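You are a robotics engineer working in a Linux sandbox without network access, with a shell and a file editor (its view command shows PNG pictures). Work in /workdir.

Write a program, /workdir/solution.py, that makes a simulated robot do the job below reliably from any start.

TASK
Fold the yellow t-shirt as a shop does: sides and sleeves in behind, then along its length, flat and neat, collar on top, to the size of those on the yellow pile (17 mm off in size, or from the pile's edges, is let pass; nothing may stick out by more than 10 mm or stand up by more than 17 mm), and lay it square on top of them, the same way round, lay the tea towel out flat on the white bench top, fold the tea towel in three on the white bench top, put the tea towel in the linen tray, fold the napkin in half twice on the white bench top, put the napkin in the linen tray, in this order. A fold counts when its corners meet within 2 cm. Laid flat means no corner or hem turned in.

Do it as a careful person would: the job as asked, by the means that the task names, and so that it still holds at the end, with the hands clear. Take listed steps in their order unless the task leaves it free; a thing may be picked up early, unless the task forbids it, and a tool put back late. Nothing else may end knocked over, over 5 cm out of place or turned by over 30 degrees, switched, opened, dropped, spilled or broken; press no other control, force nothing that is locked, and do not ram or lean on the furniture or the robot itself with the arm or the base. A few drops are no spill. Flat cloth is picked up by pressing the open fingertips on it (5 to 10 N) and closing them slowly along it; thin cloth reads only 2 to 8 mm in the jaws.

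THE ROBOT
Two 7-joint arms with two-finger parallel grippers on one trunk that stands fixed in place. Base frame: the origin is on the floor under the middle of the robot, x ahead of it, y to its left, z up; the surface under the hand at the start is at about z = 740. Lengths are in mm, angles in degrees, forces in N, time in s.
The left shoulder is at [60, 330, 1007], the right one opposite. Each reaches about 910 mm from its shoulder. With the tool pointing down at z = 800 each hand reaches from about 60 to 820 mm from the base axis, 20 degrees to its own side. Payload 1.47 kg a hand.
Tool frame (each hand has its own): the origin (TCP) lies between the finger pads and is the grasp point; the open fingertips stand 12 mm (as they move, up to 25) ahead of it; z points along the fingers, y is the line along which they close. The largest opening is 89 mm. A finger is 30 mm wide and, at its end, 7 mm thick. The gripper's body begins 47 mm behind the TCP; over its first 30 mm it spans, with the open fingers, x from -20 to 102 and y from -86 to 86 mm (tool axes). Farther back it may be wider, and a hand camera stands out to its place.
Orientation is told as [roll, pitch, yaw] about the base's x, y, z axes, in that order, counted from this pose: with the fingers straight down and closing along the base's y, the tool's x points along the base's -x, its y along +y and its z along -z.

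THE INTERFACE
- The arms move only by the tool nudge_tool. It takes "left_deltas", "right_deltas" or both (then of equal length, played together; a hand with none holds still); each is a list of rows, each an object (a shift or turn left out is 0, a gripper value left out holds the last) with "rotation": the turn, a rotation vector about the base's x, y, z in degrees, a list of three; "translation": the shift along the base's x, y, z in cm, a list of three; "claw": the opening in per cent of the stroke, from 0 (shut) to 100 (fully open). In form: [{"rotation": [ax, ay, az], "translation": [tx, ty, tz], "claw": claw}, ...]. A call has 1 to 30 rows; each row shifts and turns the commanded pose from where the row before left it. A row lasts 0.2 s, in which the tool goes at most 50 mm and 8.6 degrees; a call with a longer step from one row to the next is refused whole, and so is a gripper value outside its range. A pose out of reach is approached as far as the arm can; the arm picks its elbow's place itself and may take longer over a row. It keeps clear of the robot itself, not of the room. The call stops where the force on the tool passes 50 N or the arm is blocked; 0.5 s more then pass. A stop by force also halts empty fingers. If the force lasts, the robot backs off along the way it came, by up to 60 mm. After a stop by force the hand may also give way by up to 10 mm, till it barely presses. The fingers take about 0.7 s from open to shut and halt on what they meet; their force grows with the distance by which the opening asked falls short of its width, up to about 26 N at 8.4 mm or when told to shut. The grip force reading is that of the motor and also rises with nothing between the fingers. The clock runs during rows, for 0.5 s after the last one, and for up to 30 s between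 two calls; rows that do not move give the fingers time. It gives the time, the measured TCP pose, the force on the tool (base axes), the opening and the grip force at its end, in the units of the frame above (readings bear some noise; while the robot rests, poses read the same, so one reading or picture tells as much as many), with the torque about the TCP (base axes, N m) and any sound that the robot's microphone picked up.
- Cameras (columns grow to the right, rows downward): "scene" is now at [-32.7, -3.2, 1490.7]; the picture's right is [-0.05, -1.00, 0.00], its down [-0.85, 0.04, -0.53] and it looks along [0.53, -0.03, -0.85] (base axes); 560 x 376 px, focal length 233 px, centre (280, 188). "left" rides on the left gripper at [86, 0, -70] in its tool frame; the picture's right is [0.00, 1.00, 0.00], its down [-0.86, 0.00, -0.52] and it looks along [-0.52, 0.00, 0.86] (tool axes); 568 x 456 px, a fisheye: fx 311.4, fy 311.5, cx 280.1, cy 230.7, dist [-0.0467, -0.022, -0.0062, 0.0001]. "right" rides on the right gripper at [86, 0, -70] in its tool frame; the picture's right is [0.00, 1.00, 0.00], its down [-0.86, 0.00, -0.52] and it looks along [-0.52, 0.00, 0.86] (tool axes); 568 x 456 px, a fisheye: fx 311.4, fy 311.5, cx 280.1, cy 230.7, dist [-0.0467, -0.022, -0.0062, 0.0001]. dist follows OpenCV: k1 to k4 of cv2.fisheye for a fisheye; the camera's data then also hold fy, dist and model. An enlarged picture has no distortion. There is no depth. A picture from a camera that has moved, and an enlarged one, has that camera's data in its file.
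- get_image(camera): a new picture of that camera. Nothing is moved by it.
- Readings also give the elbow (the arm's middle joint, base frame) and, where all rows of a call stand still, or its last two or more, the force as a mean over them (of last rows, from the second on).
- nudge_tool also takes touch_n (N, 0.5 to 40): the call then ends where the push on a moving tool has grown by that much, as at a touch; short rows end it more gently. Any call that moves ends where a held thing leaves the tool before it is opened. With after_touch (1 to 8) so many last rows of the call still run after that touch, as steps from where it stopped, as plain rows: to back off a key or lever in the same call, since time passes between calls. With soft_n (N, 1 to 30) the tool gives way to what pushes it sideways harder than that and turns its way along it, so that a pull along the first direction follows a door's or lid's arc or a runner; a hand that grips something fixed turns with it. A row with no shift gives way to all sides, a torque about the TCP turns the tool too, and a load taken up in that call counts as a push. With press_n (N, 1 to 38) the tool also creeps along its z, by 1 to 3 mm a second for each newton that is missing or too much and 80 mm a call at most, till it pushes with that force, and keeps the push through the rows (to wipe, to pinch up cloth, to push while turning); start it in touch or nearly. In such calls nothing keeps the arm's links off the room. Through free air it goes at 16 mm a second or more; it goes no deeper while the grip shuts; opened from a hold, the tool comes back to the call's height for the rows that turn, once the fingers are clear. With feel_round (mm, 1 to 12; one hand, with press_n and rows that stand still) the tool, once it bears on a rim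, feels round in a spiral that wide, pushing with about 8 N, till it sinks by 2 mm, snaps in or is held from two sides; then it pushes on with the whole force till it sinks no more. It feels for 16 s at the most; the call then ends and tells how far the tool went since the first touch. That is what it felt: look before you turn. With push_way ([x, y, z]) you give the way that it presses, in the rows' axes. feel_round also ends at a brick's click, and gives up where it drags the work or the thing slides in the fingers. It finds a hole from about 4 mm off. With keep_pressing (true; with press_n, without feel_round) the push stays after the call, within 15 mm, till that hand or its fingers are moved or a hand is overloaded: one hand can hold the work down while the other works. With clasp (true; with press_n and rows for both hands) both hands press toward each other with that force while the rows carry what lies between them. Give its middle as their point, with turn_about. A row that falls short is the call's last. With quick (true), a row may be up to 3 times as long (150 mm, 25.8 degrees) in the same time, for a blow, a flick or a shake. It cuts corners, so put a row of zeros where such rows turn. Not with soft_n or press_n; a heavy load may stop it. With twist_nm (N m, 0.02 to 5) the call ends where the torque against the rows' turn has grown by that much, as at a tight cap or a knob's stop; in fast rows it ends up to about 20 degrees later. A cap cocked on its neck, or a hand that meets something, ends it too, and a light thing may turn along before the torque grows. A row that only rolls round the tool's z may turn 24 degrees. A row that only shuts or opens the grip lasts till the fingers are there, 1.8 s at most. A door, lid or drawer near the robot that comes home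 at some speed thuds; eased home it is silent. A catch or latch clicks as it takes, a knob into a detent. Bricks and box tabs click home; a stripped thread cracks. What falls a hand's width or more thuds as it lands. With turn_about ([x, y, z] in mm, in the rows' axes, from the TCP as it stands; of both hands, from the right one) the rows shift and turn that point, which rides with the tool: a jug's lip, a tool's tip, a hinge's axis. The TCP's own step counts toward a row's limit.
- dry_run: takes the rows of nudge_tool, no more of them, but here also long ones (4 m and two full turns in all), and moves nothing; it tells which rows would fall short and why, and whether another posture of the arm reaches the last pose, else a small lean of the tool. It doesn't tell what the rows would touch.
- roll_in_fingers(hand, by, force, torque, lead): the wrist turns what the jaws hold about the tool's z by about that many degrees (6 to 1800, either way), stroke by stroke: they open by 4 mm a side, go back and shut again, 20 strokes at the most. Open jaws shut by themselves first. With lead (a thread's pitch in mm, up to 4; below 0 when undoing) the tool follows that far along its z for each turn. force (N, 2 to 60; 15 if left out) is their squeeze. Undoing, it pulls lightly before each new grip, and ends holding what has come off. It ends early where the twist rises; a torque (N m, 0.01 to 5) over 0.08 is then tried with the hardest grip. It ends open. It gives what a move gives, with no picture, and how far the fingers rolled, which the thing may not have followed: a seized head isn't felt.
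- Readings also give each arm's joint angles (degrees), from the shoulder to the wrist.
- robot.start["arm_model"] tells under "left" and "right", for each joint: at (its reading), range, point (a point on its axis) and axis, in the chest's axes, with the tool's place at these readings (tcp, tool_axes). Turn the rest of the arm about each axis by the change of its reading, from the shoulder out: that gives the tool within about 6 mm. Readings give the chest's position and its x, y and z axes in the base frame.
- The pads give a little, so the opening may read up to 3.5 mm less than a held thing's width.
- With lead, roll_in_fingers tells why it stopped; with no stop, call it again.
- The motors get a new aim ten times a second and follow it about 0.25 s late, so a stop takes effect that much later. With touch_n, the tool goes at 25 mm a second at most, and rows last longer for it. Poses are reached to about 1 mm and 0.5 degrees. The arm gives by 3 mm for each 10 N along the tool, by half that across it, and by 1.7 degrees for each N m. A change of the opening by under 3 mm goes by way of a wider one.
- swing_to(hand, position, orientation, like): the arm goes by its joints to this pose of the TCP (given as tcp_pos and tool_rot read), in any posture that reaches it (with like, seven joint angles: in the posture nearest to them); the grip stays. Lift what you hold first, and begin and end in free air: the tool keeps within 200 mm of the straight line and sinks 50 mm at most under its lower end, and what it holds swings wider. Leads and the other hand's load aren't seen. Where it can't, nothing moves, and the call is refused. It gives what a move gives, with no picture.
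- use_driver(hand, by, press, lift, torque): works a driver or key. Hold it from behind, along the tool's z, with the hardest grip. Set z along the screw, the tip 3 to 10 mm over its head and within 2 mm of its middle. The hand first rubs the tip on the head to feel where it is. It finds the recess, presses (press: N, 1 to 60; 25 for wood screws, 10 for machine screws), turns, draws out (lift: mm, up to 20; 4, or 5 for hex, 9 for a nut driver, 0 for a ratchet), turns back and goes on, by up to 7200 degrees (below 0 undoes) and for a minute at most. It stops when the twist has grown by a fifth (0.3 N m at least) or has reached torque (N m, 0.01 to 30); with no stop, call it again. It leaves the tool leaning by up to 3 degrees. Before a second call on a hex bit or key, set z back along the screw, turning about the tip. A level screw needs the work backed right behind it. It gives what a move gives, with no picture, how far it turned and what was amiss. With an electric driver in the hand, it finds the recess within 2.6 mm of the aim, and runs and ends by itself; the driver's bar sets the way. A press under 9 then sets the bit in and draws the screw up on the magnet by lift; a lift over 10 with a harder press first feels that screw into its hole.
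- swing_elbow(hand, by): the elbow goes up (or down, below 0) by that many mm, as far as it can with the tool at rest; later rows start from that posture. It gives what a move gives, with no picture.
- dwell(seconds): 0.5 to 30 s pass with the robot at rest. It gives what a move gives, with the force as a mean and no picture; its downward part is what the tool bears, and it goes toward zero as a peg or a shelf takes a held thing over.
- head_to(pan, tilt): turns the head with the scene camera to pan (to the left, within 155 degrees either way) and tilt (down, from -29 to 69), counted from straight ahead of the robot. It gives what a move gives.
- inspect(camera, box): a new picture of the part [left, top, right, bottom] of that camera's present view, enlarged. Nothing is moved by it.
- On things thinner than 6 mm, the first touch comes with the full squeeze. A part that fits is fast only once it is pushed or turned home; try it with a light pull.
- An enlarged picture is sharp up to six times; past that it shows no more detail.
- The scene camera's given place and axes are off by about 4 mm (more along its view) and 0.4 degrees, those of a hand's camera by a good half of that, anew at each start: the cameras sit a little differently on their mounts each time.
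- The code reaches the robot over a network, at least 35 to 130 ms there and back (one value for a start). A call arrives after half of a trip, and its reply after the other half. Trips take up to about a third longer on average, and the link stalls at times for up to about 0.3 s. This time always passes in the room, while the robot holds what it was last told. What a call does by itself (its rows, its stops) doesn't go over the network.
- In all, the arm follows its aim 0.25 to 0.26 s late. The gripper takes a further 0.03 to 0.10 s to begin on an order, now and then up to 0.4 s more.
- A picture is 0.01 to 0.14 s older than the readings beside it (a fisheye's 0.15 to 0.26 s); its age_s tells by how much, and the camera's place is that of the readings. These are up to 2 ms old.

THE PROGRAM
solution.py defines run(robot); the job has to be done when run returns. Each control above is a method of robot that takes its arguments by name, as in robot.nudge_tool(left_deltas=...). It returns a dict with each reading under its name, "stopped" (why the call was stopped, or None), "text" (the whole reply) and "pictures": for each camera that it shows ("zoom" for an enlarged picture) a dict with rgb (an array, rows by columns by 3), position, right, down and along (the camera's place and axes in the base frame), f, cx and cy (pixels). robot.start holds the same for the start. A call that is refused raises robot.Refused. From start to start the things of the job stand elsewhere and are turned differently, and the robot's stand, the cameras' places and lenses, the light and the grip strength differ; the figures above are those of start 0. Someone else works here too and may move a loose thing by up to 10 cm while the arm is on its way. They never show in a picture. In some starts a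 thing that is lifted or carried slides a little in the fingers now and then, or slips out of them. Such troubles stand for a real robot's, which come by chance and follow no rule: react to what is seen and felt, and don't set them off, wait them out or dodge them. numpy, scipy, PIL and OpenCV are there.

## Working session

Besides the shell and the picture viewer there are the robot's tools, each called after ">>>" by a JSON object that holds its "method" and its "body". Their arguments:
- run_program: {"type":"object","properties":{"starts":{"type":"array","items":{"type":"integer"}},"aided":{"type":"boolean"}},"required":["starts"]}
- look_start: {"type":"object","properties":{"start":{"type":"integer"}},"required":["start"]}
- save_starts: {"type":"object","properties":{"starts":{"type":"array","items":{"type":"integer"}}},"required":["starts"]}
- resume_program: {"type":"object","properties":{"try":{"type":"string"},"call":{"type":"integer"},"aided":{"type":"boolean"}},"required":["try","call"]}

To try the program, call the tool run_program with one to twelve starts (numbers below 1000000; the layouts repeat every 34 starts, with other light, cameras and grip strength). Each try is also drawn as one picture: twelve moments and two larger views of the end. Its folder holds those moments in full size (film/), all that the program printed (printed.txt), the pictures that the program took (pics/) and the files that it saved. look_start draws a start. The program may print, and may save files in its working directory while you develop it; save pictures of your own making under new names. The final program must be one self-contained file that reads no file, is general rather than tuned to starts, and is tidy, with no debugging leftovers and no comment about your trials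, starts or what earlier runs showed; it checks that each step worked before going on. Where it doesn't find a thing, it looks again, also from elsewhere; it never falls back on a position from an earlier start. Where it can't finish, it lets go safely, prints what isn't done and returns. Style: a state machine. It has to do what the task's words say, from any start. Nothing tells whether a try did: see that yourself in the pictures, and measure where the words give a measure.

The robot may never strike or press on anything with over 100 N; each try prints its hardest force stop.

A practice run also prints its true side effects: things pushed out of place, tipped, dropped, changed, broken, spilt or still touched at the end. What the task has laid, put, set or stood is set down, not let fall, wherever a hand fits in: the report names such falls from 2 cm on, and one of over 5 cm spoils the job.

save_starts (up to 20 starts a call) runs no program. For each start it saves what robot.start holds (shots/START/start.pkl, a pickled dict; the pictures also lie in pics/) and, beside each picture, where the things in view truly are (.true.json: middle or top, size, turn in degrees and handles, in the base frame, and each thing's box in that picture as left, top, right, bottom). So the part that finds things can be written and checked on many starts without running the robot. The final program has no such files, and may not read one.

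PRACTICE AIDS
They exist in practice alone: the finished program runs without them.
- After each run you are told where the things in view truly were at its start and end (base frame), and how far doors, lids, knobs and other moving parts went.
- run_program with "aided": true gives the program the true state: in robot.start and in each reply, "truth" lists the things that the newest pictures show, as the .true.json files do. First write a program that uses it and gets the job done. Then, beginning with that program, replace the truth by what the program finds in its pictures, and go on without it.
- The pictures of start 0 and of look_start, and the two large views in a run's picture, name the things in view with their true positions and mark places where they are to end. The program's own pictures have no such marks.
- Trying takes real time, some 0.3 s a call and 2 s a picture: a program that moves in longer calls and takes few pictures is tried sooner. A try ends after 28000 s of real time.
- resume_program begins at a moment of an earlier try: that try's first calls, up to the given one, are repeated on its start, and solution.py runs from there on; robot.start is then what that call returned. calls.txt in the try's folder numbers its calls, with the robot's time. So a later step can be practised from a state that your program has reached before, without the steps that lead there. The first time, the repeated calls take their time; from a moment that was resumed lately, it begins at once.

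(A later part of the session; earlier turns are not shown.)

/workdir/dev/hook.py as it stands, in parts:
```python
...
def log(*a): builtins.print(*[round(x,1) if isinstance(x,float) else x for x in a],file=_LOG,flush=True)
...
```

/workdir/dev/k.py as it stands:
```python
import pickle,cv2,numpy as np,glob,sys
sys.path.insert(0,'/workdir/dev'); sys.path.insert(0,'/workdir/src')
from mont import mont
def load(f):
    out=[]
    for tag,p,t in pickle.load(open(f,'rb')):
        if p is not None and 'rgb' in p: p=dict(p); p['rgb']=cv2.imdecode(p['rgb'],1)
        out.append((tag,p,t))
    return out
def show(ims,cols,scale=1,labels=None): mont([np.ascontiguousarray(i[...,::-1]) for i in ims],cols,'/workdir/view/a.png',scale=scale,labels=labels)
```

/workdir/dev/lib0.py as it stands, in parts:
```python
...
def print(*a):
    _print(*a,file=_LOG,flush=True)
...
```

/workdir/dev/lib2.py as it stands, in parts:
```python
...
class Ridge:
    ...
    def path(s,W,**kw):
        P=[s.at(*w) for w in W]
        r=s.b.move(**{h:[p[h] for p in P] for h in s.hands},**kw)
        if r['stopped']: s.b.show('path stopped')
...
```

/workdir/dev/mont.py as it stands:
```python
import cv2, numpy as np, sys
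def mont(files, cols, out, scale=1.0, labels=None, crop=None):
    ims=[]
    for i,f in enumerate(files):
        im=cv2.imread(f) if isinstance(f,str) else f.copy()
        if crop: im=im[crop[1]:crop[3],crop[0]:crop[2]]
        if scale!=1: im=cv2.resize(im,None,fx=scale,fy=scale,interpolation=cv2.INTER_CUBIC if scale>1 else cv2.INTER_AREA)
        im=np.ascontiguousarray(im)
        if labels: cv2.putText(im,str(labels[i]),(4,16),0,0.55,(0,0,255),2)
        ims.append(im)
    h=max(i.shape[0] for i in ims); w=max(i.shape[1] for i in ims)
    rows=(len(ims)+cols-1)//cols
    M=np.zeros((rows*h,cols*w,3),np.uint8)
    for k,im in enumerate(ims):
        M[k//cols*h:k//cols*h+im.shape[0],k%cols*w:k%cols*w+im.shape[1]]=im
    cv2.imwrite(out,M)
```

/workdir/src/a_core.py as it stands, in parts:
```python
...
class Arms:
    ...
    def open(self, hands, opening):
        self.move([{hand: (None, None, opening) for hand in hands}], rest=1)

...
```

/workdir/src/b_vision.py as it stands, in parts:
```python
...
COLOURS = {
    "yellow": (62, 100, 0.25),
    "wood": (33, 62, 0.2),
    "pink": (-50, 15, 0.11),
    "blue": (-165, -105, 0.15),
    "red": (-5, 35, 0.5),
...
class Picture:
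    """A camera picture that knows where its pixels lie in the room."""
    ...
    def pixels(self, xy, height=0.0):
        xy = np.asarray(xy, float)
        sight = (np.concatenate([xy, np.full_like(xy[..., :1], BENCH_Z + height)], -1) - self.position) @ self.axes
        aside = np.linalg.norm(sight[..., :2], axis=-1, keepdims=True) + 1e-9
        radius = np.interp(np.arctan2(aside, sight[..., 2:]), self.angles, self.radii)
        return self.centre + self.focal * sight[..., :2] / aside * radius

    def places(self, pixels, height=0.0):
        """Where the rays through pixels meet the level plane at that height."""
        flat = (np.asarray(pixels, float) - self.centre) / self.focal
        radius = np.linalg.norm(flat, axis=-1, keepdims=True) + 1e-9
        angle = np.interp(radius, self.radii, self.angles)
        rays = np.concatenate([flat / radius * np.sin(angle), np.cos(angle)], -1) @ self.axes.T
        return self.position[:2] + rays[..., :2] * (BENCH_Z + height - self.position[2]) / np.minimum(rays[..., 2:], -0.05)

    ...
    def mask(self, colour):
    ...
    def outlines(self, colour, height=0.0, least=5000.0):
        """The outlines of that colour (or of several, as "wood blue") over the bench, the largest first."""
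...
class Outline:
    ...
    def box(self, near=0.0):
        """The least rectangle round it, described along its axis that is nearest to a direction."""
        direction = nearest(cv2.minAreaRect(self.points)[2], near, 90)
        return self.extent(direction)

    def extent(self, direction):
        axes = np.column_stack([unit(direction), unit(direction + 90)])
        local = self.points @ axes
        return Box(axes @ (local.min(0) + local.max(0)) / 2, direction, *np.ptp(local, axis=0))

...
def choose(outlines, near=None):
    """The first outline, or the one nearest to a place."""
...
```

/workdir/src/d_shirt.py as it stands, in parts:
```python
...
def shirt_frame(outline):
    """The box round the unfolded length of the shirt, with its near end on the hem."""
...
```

```bash
cd /workdir; cat > dev/t9.py <<'E'
import sys; sys.path.insert(0,'/workdir/dev')
from k import *
exec(''.join(open(f'/workdir/src/{n}.py').read() for n in('a_core','b_vision')))
ims=[]
for s,t in ((9,'brink2:r'),(9,'brink:r'),(0,'brink:r')):
    K=load(f'keep/r32/{s}.pkl'); p=[p for tag,p,tr in K if tag==t][0]; P=Picture(p); m=P.mask('pink'); im=P.rgb.copy()
    cv2.drawContours(im,cv2.findContours(m,cv2.RETR_LIST,cv2.CHAIN_APPROX_NONE)[0],-1,(0,160,0),1); ims.append(im)
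    print(P.rgb[150,250],P.rgb[200,280],P.rgb[250,480],P.rgb[60,200])
show(ims,3,0.8)
E
python3 dev/t9.py; cat > dev/t10.py <<'E'
import sys; sys.path.insert(0,'/workdir/dev')
from k import *
exec(''.join(open(f'/workdir/src/{n}.py').read() for n in('a_core','b_vision','c_cloth','d_shirt')))
import os
for f in sorted(glob.glob('keep/r24/*.pkl')):
    K=load(f); out=[]
    g=lambda t:Picture([p for tag,p,tr in K if tag==t][-1])
    for t,h in (('flat:sz',2),('one:sz',4),('two:sz',7)):
        o=g(t).outlines('yellow',h)[0]; b=shirt_frame(o); out.append(f'{b.long:.0f}x{b.wide:.0f}/{o.extent(b.direction).wide:.0f}')
    for t in ('park:r','laid:r','patted:r','back:r'):
        P=g(t); h=32 if t=='park:r' else 62; c=P.places([280,165],h); o=choose(P.outlines('yellow',h),c); b=o.box(); out.append(f'{t[:4]} {b.long:.0f}x{b.wide:.0f}')
    print(os.path.basename(f),*out)
E
python3 dev/t10.py
```

```text
[255 216 228] [255 221 234] [187 155 129] [255 255 255]
[255 217 229] [255 216 228] [234 204 177] [255 236 238]
[253 210 211] [254 210 210] [247 212 176] [252 197 193]
0.pkl 449x331/516 445x251/342 439x173/188 park 220x180 laid 231x219 patt 228x212 back 227x212
1.pkl 450x333/519 447x248/343 443x179/196 park 221x182 laid 227x210 patt 227x206 back 225x207
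11.pkl 452x333/520 450x251/344 442x175/190 park 223x183 laid 230x195 patt 232x192 back 232x193
12.pkl 441x328/510 439x247/339 433x175/190 park 218x179 laid 225x199 patt 225x196 back 224x194
2.pkl 449x331/517 444x251/343 440x180/192 park 216x180 laid 228x200 patt 227x201 back 228x201
3.pkl 451x333/521 448x251/343 443x179/189 park 220x181 laid 231x205 patt 229x200 back 229x201
31.pkl 450x331/517 448x251/344 441x183/190 park 222x183 laid 233x214 patt 232x216 back 232x218
4.pkl 449x331/518 450x247/344 440x179/187 park 224x183 laid 229x210 patt 229x206 back 228x204
5.pkl 449x333/519 447x251/343 442x180/194 park 218x178 laid 224x200 patt 224x197 back 225x198
6.pkl 446x331/516 447x258/356 441x187/202 park 220x181 laid 235x207 patt 233x206 back 234x206
7.pkl 445x329/514 449x258/355 445x192/204 park 220x181 laid 235x200 patt 235x198 back 234x198
9.pkl 443x330/514 441x247/341 435x172/179 park 220x183 laid 227x191 patt 226x192 back 228x189
```

View /workdir/view/a.png

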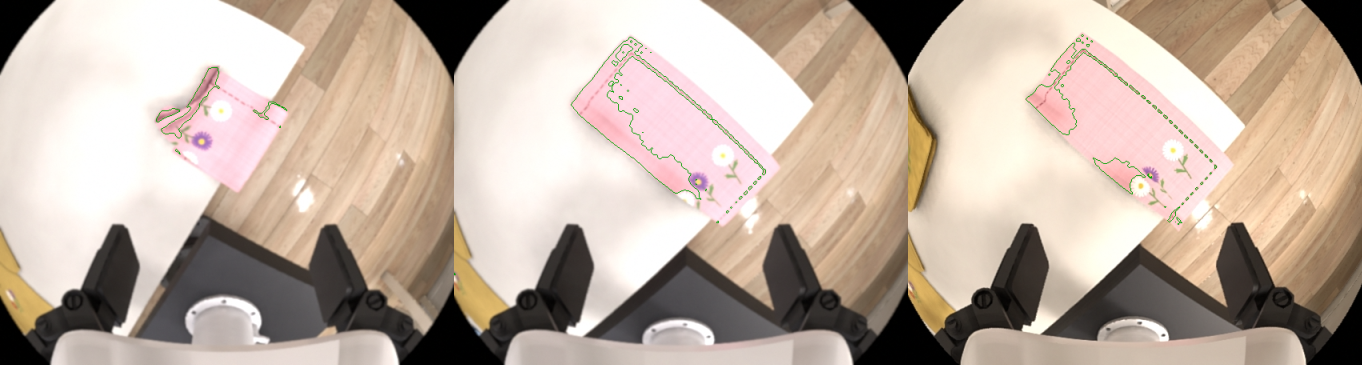

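```bash
cd /workdir; cat > dev/t9.py <<'E'
import sys,os; sys.path.insert(0,'/workdir/dev')
from k import *
exec(''.join(open(f'/workdir/src/{n}.py').read() for n in('a_core','b_vision')))
class P2(Picture):
    def mask(self, colour):
        smooth = cv2.GaussianBlur(self.rgb.astype(np.float32), (0, 0), 0.8)
        level = np.log(smooth + 8)
        tint = level[..., :2] - level[..., 1:]
        paleness = smooth.min(2)
        tint -= np.median(tint[paleness >= np.percentile(paleness, 85)], axis=0)
        low, high, saturation = COLOURS[colour]
        hue = np.degrees(np.arctan2(tint[..., 1], tint[..., 0]))
        found = (hue > low) & (hue < high) & (np.linalg.norm(tint, axis=2) > saturation) & (self.rgb.max(2) > 30)
        found = cv2.medianBlur(found.astype(np.uint8), 3)
        return cv2.morphologyEx(found, cv2.MORPH_CLOSE, np.ones((5, 5), np.uint8)) if self.focal[0] > 400 else found
ims=[];labs=[];n=0
for f in sorted(glob.glob('keep/r32/*.pkl')+glob.glob('keep/r28/*.pkl')+glob.glob('keep/r26/*.pkl')+glob.glob('keep/r24/*.pkl')):
    for tag,p,tr in load(f):
        if p is None or tag.endswith(':s'): continue
        t=tag.split(':')[0]
        col={'nap':'pink','slid':'pink','half':'pink','brink':'pink','brink2':'pink','quart':'pink','tray2':'pink','heap':'blue','tri':'blue','three':'blue','tray1':'blue','fetch':'wood','back':'wood blue pink','one':'yellow','two':'yellow','pile':'yellow','park':'yellow','patted':'yellow'}.get(t)
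        if t=='flat': col='yellow' if 'r24' in f else 'blue'
        if t=='tray': col='pink' if 'r32' in f else 'wood'
        if t=='back' and 'r24' in f: col='yellow'
        if t=='cal': col='pink' if tag=='cal:r' else 'yellow' if tag=='cal:l' else None
        if not col: continue
        n+=1; A,B=Picture(p),P2(p); c=A.places([p['rgb'].shape[1]/2,p['rgb'].shape[0]*0.42])
        a,b=[choose(X.outlines(col,0,2500),c) for X in(A,B)]
        d=lambda o:np.array([*o.extent(0).middle,o.extent(0).long,o.extent(0).wide]) if o else np.zeros(4)
        if np.abs(d(a)-d(b)).max()>5:
            im=p['rgb'].copy()
            for X,o,cl in((A,a,(255,0,0)),(B,b,(0,160,0))):
                if o: cv2.polylines(im,[X.pixels(o.points).round().astype(np.int32)],True,cl,2)
            ims.append(cv2.resize(im,(300,240))); labs.append(f[5:-4]+' '+tag)
print(n,len(ims)); show(ims[:30],6,1,labs[:30])
E
python3 dev/t9.py
```

```text
582 8
```

View /workdir/view/a.png

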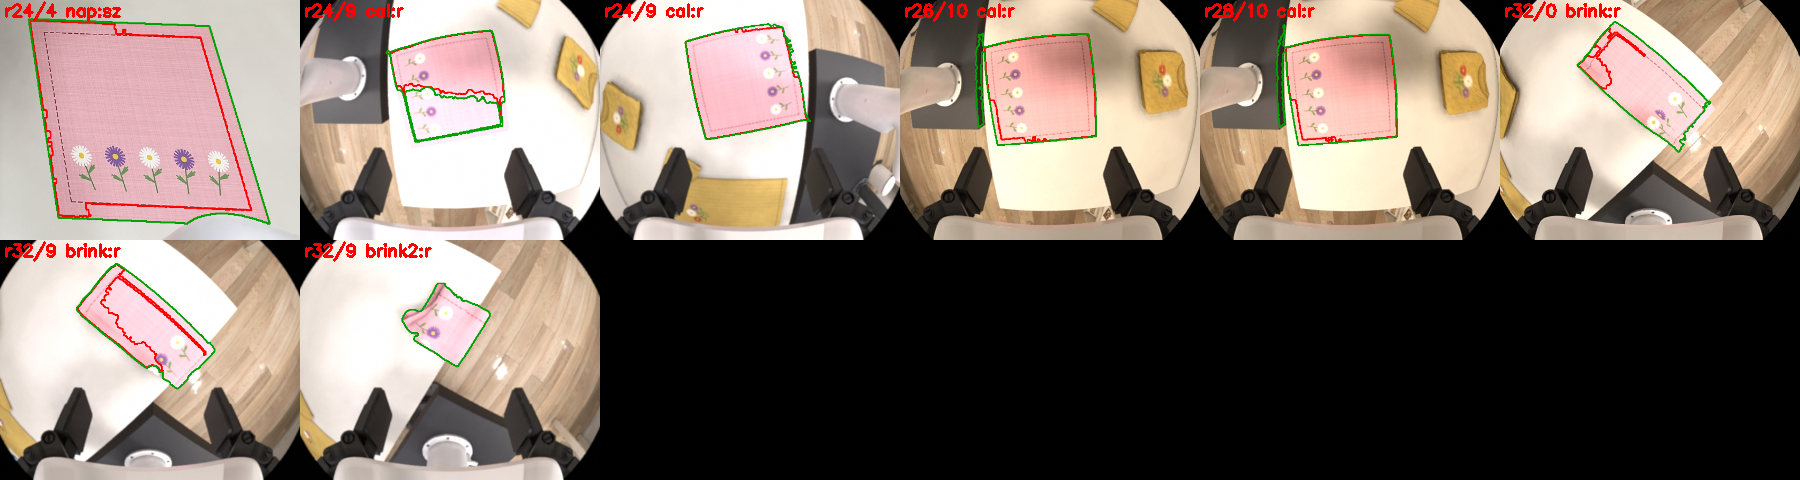

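```bash
cd /workdir; wc -l src/*; cat src/a_core.py
```

```text
  186 src/a_core.py
  278 src/b_vision.py
  125 src/c_cloth.py
  224 src/d_shirt.py
  143 src/e_linen.py
  111 src/f_napkin.py
 1067 total
"""Fold the t-shirt onto its pile, then fold the tea towel and the napkin into the linen tray.

Lengths are in mm and angles in degrees, in the base frame; heights count from the bench top.
A cloth is folded by pinching up a ridge along the fold line, lifting it and laying it over.
"""
import math

import cv2
import numpy as np
from scipy.optimize import least_squares
from scipy.spatial.transform import Rotation

HANDS = ("left", "right")
SIDE = {"left": 1, "right": -1}
SHOULDER = {hand: np.array([60.0, 330.0 * SIDE[hand], 1007.0]) for hand in HANDS}
WRIST_REACH = 628.0
STROKE = 89.0
BENCH_Z = 740.0
HELD = 0.6                                  # the jaws read more than this with cloth in them
STILL = {"translation": [0, 0, 0]}


class Failed(Exception):
    """A step did not work; the text tells what is amiss."""


class Halted(Exception):
    """The robot takes no more orders."""


# ---------------------------------------------------------------- geometry

def unit(degrees):
    return np.array([math.cos(math.radians(degrees)), math.sin(math.radians(degrees))])


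def bearing(vector):
    return math.degrees(math.atan2(vector[1], vector[0]))


def length(vector):
    return float(np.linalg.norm(vector))


def nearest(angle, to=0.0, period=360.0):
    """The angle, shifted by whole periods to lie nearest to another."""
    return to + (angle - to + period / 2) % period - period / 2


def orient(heading, tilt=0.0, roll=0.0):
    """Tool axes. The heading is the camera's side; the fingers close square to it.

    A tilt points the fingers toward the heading, a roll to its left.
    """
    return Rotation.from_euler("yxz", [-tilt, roll, heading], degrees=True).as_matrix() @ np.diag([1.0, -1.0, -1.0])


def tip_ahead(opening):
    return float(np.interp(opening, [0, 20, 35, 53, 70, 89], [25, 24.8, 23.8, 21.5, 17.8, 12]))


def wrist_distance(hand, position, axes):
    flange = position - axes[:, 2] * 247
    aside = SHOULDER[hand] - flange
    aside -= axes[:, 2] * (aside @ axes[:, 2])
    return length(flange + aside / length(aside) * 76 - SHOULDER[hand])


def within_reach(hand, xy, axes, place):
    """The pose place(axes), with the fingers leaning away from the shoulder as far as the reach needs."""
    hinge = np.r_[unit(bearing(np.asarray(xy) - SHOULDER[hand][:2]) - 90), 0]
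    for lean in range(0, 58, 2):
        leaning = Rotation.from_rotvec(hinge * lean, degrees=True).as_matrix() @ axes
        position = place(leaning)
        if wrist_distance(hand, position, leaning) <= WRIST_REACH:
            break
    return position, leaning


def pose(hand, xy, height, heading, tilt=0.0, roll=0.0, opening=3.0):
    """The pose with the fingertips over xy and their lowest corner at that height."""
    def place(axes):
        corner = 15 * abs(axes[2, 0]) + (opening / 2 + 7) * abs(axes[2, 1])
        return np.array([xy[0], xy[1], BENCH_Z + height + corner]) - axes[:, 2] * tip_ahead(opening)
    return within_reach(hand, xy, orient(heading, tilt, roll), place)


def viewpoint(hand, xy, height, heading, distance):
    """The pose from which the hand's camera sees a point clear of the fingers."""
    sight = np.array([-math.sin(math.radians(18)), 0, math.cos(math.radians(18))])
    def place(axes):
        return np.array([xy[0], xy[1], BENCH_Z + height]) - axes @ (sight * distance + [86, 0, -70])
    return within_reach(hand, xy, orient(heading, 18), place)


def roll_pitch_yaw(axes):
    return Rotation.from_matrix(axes @ orient(180)).as_euler("xyz", degrees=True)


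# ---------------------------------------------------------------- arms

class Arms:
    """Moves the two arms and keeps their latest readings."""

    def __init__(self, robot):
        self.robot = robot
        self.readings = dict(robot.start)

    def call(self, name, **arguments):
        reply = getattr(self.robot, name)(**arguments)
        self.readings.update(reply)
        if "cannot go on" in (reply.get("stopped") or ""):
            raise Halted(reply["stopped"])
        return reply

    def position(self, hand):
        return np.array(self.readings[hand + "_tcp_pos"], float)

    def axes(self, hand):
        return Rotation.from_euler("xyz", self.readings[hand + "_tool_rot"], degrees=True).as_matrix() @ orient(180)

    def opening(self, hand):
        return self.readings[hand + "_gripper_width"]

    def tip(self, hand):
        return self.position(hand) + self.axes(hand)[:, 2] * tip_ahead(self.opening(hand))

    def play(self, rows, **options):
        """Plays each hand's rows; returns why they were stopped, or None."""
        for first in range(0, len(next(iter(rows.values()))), 30):
            part = {hand + "_deltas": own[first:first + 30] for hand, own in rows.items()}
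            stopped = self.call("nudge_tool", **part, **options)["stopped"]
            if stopped:
                return stopped
        return None

    def move(self, steps, speed=200, turn=40, rest=0, **options):
        """Goes through steps, each {hand: (position, axes[, opening])}; None keeps a value."""
        now = {hand: (self.position(hand), self.axes(hand)) for hand in steps[0]}
        rows = {hand: [] for hand in now}
        for step in steps:
            legs, count = {}, 1
            for hand, goal in step.items():
                position, axes, opening = (tuple(goal) + (None, None))[:3]
                position = now[hand][0] if position is None else np.asarray(position, float)
                axes = now[hand][1] if axes is None else axes
                shift = position - now[hand][0]
                spin = Rotation.from_matrix(axes @ now[hand][1].T).as_rotvec(degrees=True)
                count = max(count, math.ceil(length(shift) / speed / 0.2), math.ceil(length(spin) / turn / 0.2))
                legs[hand], now[hand] = (shift, spin, opening), (position, axes)
            for hand, (shift, spin, opening) in legs.items():
                row = {"translation": (shift / count / 10).tolist(), "rotation": (spin / count).tolist()}
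                if opening is not None:
                    row["claw"] = claw(opening)
                rows[hand] += [row] * count
        return self.play({hand: own + [STILL] * rest for hand, own in rows.items()}, **options)

    def shift(self, hands, *offsets, **options):
        """Goes through offsets from the present positions; their y counts outward on each side."""
        return self.move([{hand: (self.position(hand) + np.multiply(offset, [1, SIDE[hand], 1]),) for hand in hands}
                          for offset in offsets], **options)

    def open(self, hands, opening):
        self.move([{hand: (None, None, opening) for hand in hands}], rest=1)

    def swing(self, hand, goal):
        """Goes through free air to a pose, with the elbow up."""
        position, axes = goal[:2]
        angles = roll_pitch_yaw(axes)
        wrist = bearing(position - axes[:, 2] * 150 - SHOULDER[hand])
        like = [-SIDE[hand] * wrist, 20, 0, 100, 0, 60, (SIDE[hand] * (angles[2] - wrist)) % 360 - 180]
        self.call("swing_to", hand=hand, position=np.asarray(position, float).tolist(), orientation=angles.tolist(),
                  like=[float(angle) for angle in like])

    def stow(self, hands=HANDS):
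        """Takes the hands out of the scene camera's way."""
        for hand in hands:
            goal = np.array([470.0, 500.0 * SIDE[hand], 1030.0])
            if length(self.position(hand) - goal) > 10:
                self.swing(hand, (goal, orient(0)))


def claw(opening):
    return float(np.clip(opening / STROKE * 100, 0, 100))
```

```bash
cd /workdir; cat src/b_vision.py
```

```text
# ---------------------------------------------------------------- pictures

# Hue range (degrees) and least saturation in the plane of log(red/green) and log(green/blue).
COLOURS = {
    "yellow": (62, 100, 0.25),
    "wood": (33, 62, 0.2),
    "pink": (-50, 15, 0.11),
    "blue": (-165, -105, 0.15),
    "red": (-5, 35, 0.5),
    "purple": (-110, -45, 0.25),
}


class Picture:
    """A camera picture that knows where its pixels lie in the room."""

    def __init__(self, data, error=np.zeros(6)):
        self.data = data
        self.rgb = np.asarray(data["rgb"])
        self.position = np.asarray(data["position"], float) + error[:3]
        self.axes = Rotation.from_rotvec(error[3:], degrees=True).as_matrix() @ np.column_stack(
            [data["right"], data["down"], data["along"]])
        self.focal = np.array([data["f"], data.get("fy", data["f"])])
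        self.centre = np.array([data["cx"], data["cy"]]) - 0.5
        self.angles = np.linspace(0, 1.15, 200)
        self.radii = np.tan(self.angles)
        if data.get("model") == "fisheye":
            self.radii = self.angles * np.polyval([*data["dist"][::-1], 1], self.angles ** 2)

    def pixels(self, xy, height=0.0):
        xy = np.asarray(xy, float)
        sight = (np.concatenate([xy, np.full_like(xy[..., :1], BENCH_Z + height)], -1) - self.position) @ self.axes
        aside = np.linalg.norm(sight[..., :2], axis=-1, keepdims=True) + 1e-9
        radius = np.interp(np.arctan2(aside, sight[..., 2:]), self.angles, self.radii)
        return self.centre + self.focal * sight[..., :2] / aside * radius

    def places(self, pixels, height=0.0):
        """Where the rays through pixels meet the level plane at that height."""
        flat = (np.asarray(pixels, float) - self.centre) / self.focal
        radius = np.linalg.norm(flat, axis=-1, keepdims=True) + 1e-9
        angle = np.interp(radius, self.radii, self.angles)
        rays = np.concatenate([flat / radius * np.sin(angle), np.cos(angle)], -1) @ self.axes.T
        return self.position[:2] + rays[..., :2] * (BENCH_Z + height - self.position[2]) / np.minimum(rays[..., 2:], -0.05)

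    def hide(self, box):
        """Blacks out a patch of the bench."""
        self.rgb = cv2.fillPoly(self.rgb.copy(), [self.pixels(box.rim()).round().astype(np.int32)], (0, 0, 0))

    def mask(self, colour):
        level = np.log(cv2.GaussianBlur(self.rgb.astype(np.float32), (0, 0), 0.8) + 8)
        tint = level[..., :2] - level[..., 1:]
        white = (np.abs(tint).max(2) < 0.3) & (self.rgb.max(2) < 250) & (self.rgb.min(2) > 70)
        if white.any():
            tint -= np.median(tint[white], axis=0)
        low, high, saturation = COLOURS[colour]
        hue = np.degrees(np.arctan2(tint[..., 1], tint[..., 0]))
        found = (hue > low) & (hue < high) & (np.linalg.norm(tint, axis=2) > saturation) & (self.rgb.max(2) > 30)
        found = cv2.medianBlur(found.astype(np.uint8), 3)
        return cv2.morphologyEx(found, cv2.MORPH_CLOSE, np.ones((5, 5), np.uint8)) if self.focal[0] > 400 else found

    def outlines(self, colour, height=0.0, least=5000.0):
        """The outlines of that colour (or of several, as "wood blue") over the bench, the largest first."""
        masks = [self.mask(part) for part in colour.split()]
        mask = masks[0] if len(masks) == 1 else cv2.morphologyEx(np.max(masks, axis=0), cv2.MORPH_CLOSE, np.ones((9, 9), np.uint8))
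        contours, _ = cv2.findContours(mask, cv2.RETR_EXTERNAL, cv2.CHAIN_APPROX_NONE)
        shapes = [Outline(self.places(contour[:, 0], height)) for contour in contours if len(contour) > 20]
        shapes = [shape for shape in shapes if shape.area > least and 150 < shape.middle[0] < 1100 and abs(shape.middle[1]) < 850]
        return sorted(shapes, key=lambda shape: -shape.area)


class Outline:
    """A closed outline on a level plane."""

    def __init__(self, points):
        self.points = np.asarray(points, np.float32)
        moments = cv2.moments(self.points)
        self.area = moments["m00"]
        self.middle = np.array([moments["m10"], moments["m01"]]) / max(self.area, 1e-6)

    def outside(self, points):
        """How far the points lie outside it."""
        return -np.array([cv2.pointPolygonTest(self.points, (float(x), float(y)), True) for x, y in points])

    def extreme(self, direction):
        """Its farthest point that way."""
        return self.points[np.argmax(self.points @ unit(direction))].astype(float)

    def box(self, near=0.0):
        """The least rectangle round it, described along its axis that is nearest to a direction."""
        direction = nearest(cv2.minAreaRect(self.points)[2], near, 90)
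        return self.extent(direction)

    def extent(self, direction):
        axes = np.column_stack([unit(direction), unit(direction + 90)])
        local = self.points @ axes
        return Box(axes @ (local.min(0) + local.max(0)) / 2, direction, *np.ptp(local, axis=0))

    def edge(self, box, margin=20.0):
        """The box turned and shifted so that its near end lies along the outline's straight edge there."""
        for _ in range(3):
            local = box.local(self.points)
            own = local[(np.abs(local[:, 0] + box.long / 2) < margin) & (np.abs(local[:, 1]) < 0.4 * box.wide)]
            if len(own) < 10:
                break
            dx, dy, x, y = cv2.fitLine(own[:, ::-1].astype(np.float32), cv2.DIST_HUBER, 1.5, 0.01, 0.01).ravel()
            end, direction = box.at(y - x * dy / dx), box.direction - math.degrees(math.atan(dy / dx))
            box = Box(end + unit(direction) * box.long / 2, direction, box.long, box.wide)
        return box

    def span(self, box, start, stop):
        """The mean offsets of its right and left edge from the box's axis, over a stretch along it."""
        local = box.local(self.points)
        local = local[(local[:, 0] > start) & (local[:, 0] < stop)]
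        middle = (local[:, 1].min() + local[:, 1].max()) / 2
        return float(np.median(local[local[:, 1] < middle, 1])), float(np.median(local[local[:, 1] > middle, 1]))

    def sides(self, box, margin=25.0):
        """The rectangle of straight lines fitted to the sides that lie near those of a box."""
        for _ in range(3):
            local, slopes, weights, offsets = box.local(self.points), [], [], []
            for axis, sign in ((0, -1), (0, 1), (1, -1), (1, 1)):
                half = np.array([box.long, box.wide]) / 2
                own = local[(np.abs(local[:, axis] - sign * half[axis]) < margin) & (np.abs(local[:, 1 - axis]) < 0.8 * half[1 - axis])]
                if len(own) < 10:
                    return box
                dx, dy, x, y = cv2.fitLine(own[:, [1 - axis, axis]].astype(np.float32), cv2.DIST_HUBER, 1.5, 0.01, 0.01).ravel()
                slopes.append(math.degrees(math.atan(dy / dx)) * (1 if axis else -1))
                weights.append(half[1 - axis] ** 2)
                offsets.append(y - x * dy / dx)
            box = Box(box.at(sum(offsets[:2]) / 2, sum(offsets[2:]) / 2), box.direction + np.average(slopes, weights=weights),
                      offsets[1] - offsets[0], offsets[3] - offsets[2])
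        return box


class Box:
    """A rectangle: long along its direction, wide across it."""

    def __init__(self, middle, direction, long, wide):
        self.middle, self.direction, self.long, self.wide = np.asarray(middle, float), float(direction), float(long), float(wide)

    def at(self, along, left=0.0):
        return self.middle + unit(self.direction) * along + unit(self.direction + 90) * left

    def local(self, points):
        return (np.asarray(points) - self.middle) @ np.column_stack([unit(self.direction), unit(self.direction + 90)])

    def corners(self):
        """Near left, near right, far right, far left."""
        return np.array([self.at(along * self.long / 2, left * self.wide / 2) for along, left in ((-1, 1), (-1, -1), (1, -1), (1, 1))])

    def moved(self, middle, direction=None):
        return Box(middle, self.direction if direction is None else direction, self.long, self.wide)

    def grown(self, margin):
        return Box(self.middle, self.direction, self.long + 2 * margin, self.wide + 2 * margin)

    def toward(self, other, share):
        return self.moved(self.middle + (other.middle - self.middle) * share, self.direction + (other.direction - self.direction) * share)

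    def rim(self, step=12.0):
        corners = self.corners()
        return np.concatenate([np.linspace(start, stop, math.ceil(length(stop - start) / step), endpoint=False)
                               for start, stop in zip(corners, np.roll(corners, -1, axis=0))])

    def turned(self, quarters):
        size = (self.wide, self.long) if quarters % 2 else (self.long, self.wide)
        return Box(self.middle, nearest(self.direction + 90 * quarters), *size)


def scene_error(pairs):
    """The scene camera's shift and turn that make its outlines agree with those of the hand cameras.

    Each pair is (scene picture, its outline, the hand cameras' outlines of the same flat thing).
    """
    samples = [(picture, picture.pixels(outline.points[::max(1, len(outline.points) // 80)]), others)
               for picture, outline, others in pairs]
    steps = np.diag([0.5, 0.5, 0.5, 0.03, 0.03, 0.03])

    def misfit(error, limit):
        gaps = [np.mean([other.outside(Picture(picture.data, error).places(pixels)) for other in others], axis=0)
                for picture, pixels, others in samples]
        return np.r_[np.tanh(np.concatenate(gaps) / limit) * limit / 4, error / [4, 4, 6, 0.4, 0.4, 0.4]]

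    def slopes(error, limit):
        here = misfit(error, limit)
        return np.column_stack([(misfit(error + step, limit) - here) / step.sum() for step in steps])

    error = np.zeros(6)
    for limit in (18, 3):
        error = least_squares(misfit, error + 0.01, slopes, x_scale=steps.sum(0) * 3, max_nfev=8, args=(limit,)).x
    return error


class Eyes:
    """Takes pictures and finds things in them."""

    def __init__(self, arms):
        self.arms = arms
        self.error = np.zeros(6)
        self.last = None

    def take(self, camera="scene"):
        data = self.arms.call("get_image", camera=camera)["pictures"][camera]
        self.last = Picture(data, self.error) if camera == "scene" else Picture(data)
        return self.last

    def enlarge(self, picture, points, height, camera="scene"):
        """A new picture of the part of a view that holds these points."""
        pixels = picture.pixels(points, height)
        size = picture.rgb.shape[1::-1]
        low, high = np.clip(pixels.min(0), 0, np.subtract(size, 20)), np.clip(pixels.max(0), 20, size)
        data = self.arms.call("inspect", camera=camera, box=[int(edge) for edge in (*low, *high)])["pictures"]["zoom"]
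        self.last = Picture(data, self.error) if camera == "scene" else Picture(data)
        return self.last

    def from_above(self, hand, xy, height, distance, heading=None):
        heading = bearing(xy - SHOULDER[hand][:2]) if heading is None else heading
        self.arms.swing(hand, viewpoint(hand, xy, height, heading, distance))
        if self.arms.opening(hand) < 80:
            self.arms.open([hand], STROKE)
        return self.take(hand)

    def scan(self, colour, height=0.0, near=None):
        """The scene camera's outline of the largest thing of that colour, or of the one nearest to a place."""
        scene = self.take()
        rough = choose(scene.outlines(colour, height), near)
        if rough is None:
            return None
        return choose(self.enlarge(scene, rough.extent(0).grown(25).corners(), height).outlines(colour, height), rough.middle)

    def find(self, name, colour, height=0.0, near=None):
        """As scan, but with the hands out of the way, and with their cameras if need be."""
        self.arms.stow()
        outline = self.scan(colour, height, near)
        if outline is not None:
            return outline
        for hand, xy in (("left", (480, 0)), ("left", (600, 450)), ("right", (550, -400))):
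            rough = choose(self.from_above(hand, np.array(xy), height, 450).outlines(colour, height), near)
            if rough is not None:
                rough = choose(self.from_above(hand, rough.middle, height, 450).outlines(colour, height), rough.middle)
            self.arms.stow()
            if rough is not None:
                return rough
        raise Failed(f"the {name} is not in sight")

    def calibrate(self):
        """Corrects the scene camera by what the hand cameras see of the flat shirt and napkin."""
        pairs = []
        for name, colour, hand, headings, distance in (("t-shirt", "yellow", "left", (70, -110), 480),
                                                       ("napkin", "pink", "right", (90, -90), 400)):
            outline = self.find(name, colour)
            picture = self.last
            others = [choose(self.from_above(hand, outline.middle, 0, distance, heading).outlines(colour), outline.middle)
                      for heading in headings]
            others = [other for other in others if other is not None and length(other.middle - outline.middle) < 40]
            if others and picture.position[2] > 1400:
                pairs.append((picture, outline, others))
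        if pairs:
            self.error = scene_error(pairs)

    def front_edge(self):
        """The x at which the bench top begins."""
        self.arms.stow()
        scene = self.take()
        xs = np.arange(430.0, 100.0, -2)
        pixels = scene.pixels(np.stack(np.meshgrid(xs, np.linspace(-90, 90, 13)), -1)).astype(np.float32)
        red = np.median(cv2.remap(scene.rgb[..., 0], pixels[..., 0], pixels[..., 1], cv2.INTER_LINEAR), axis=0)
        return float(xs[np.argmax(red < 0.6 * np.median(red[:50]))] + 5)


def choose(outlines, near=None):
    """The first outline, or the one nearest to a place."""
    if near is not None:
        outlines = sorted((outline for outline in outlines if length(outline.middle - near) < 250),
                          key=lambda outline: length(outline.middle - near))
    return outlines[0] if outlines else None
```

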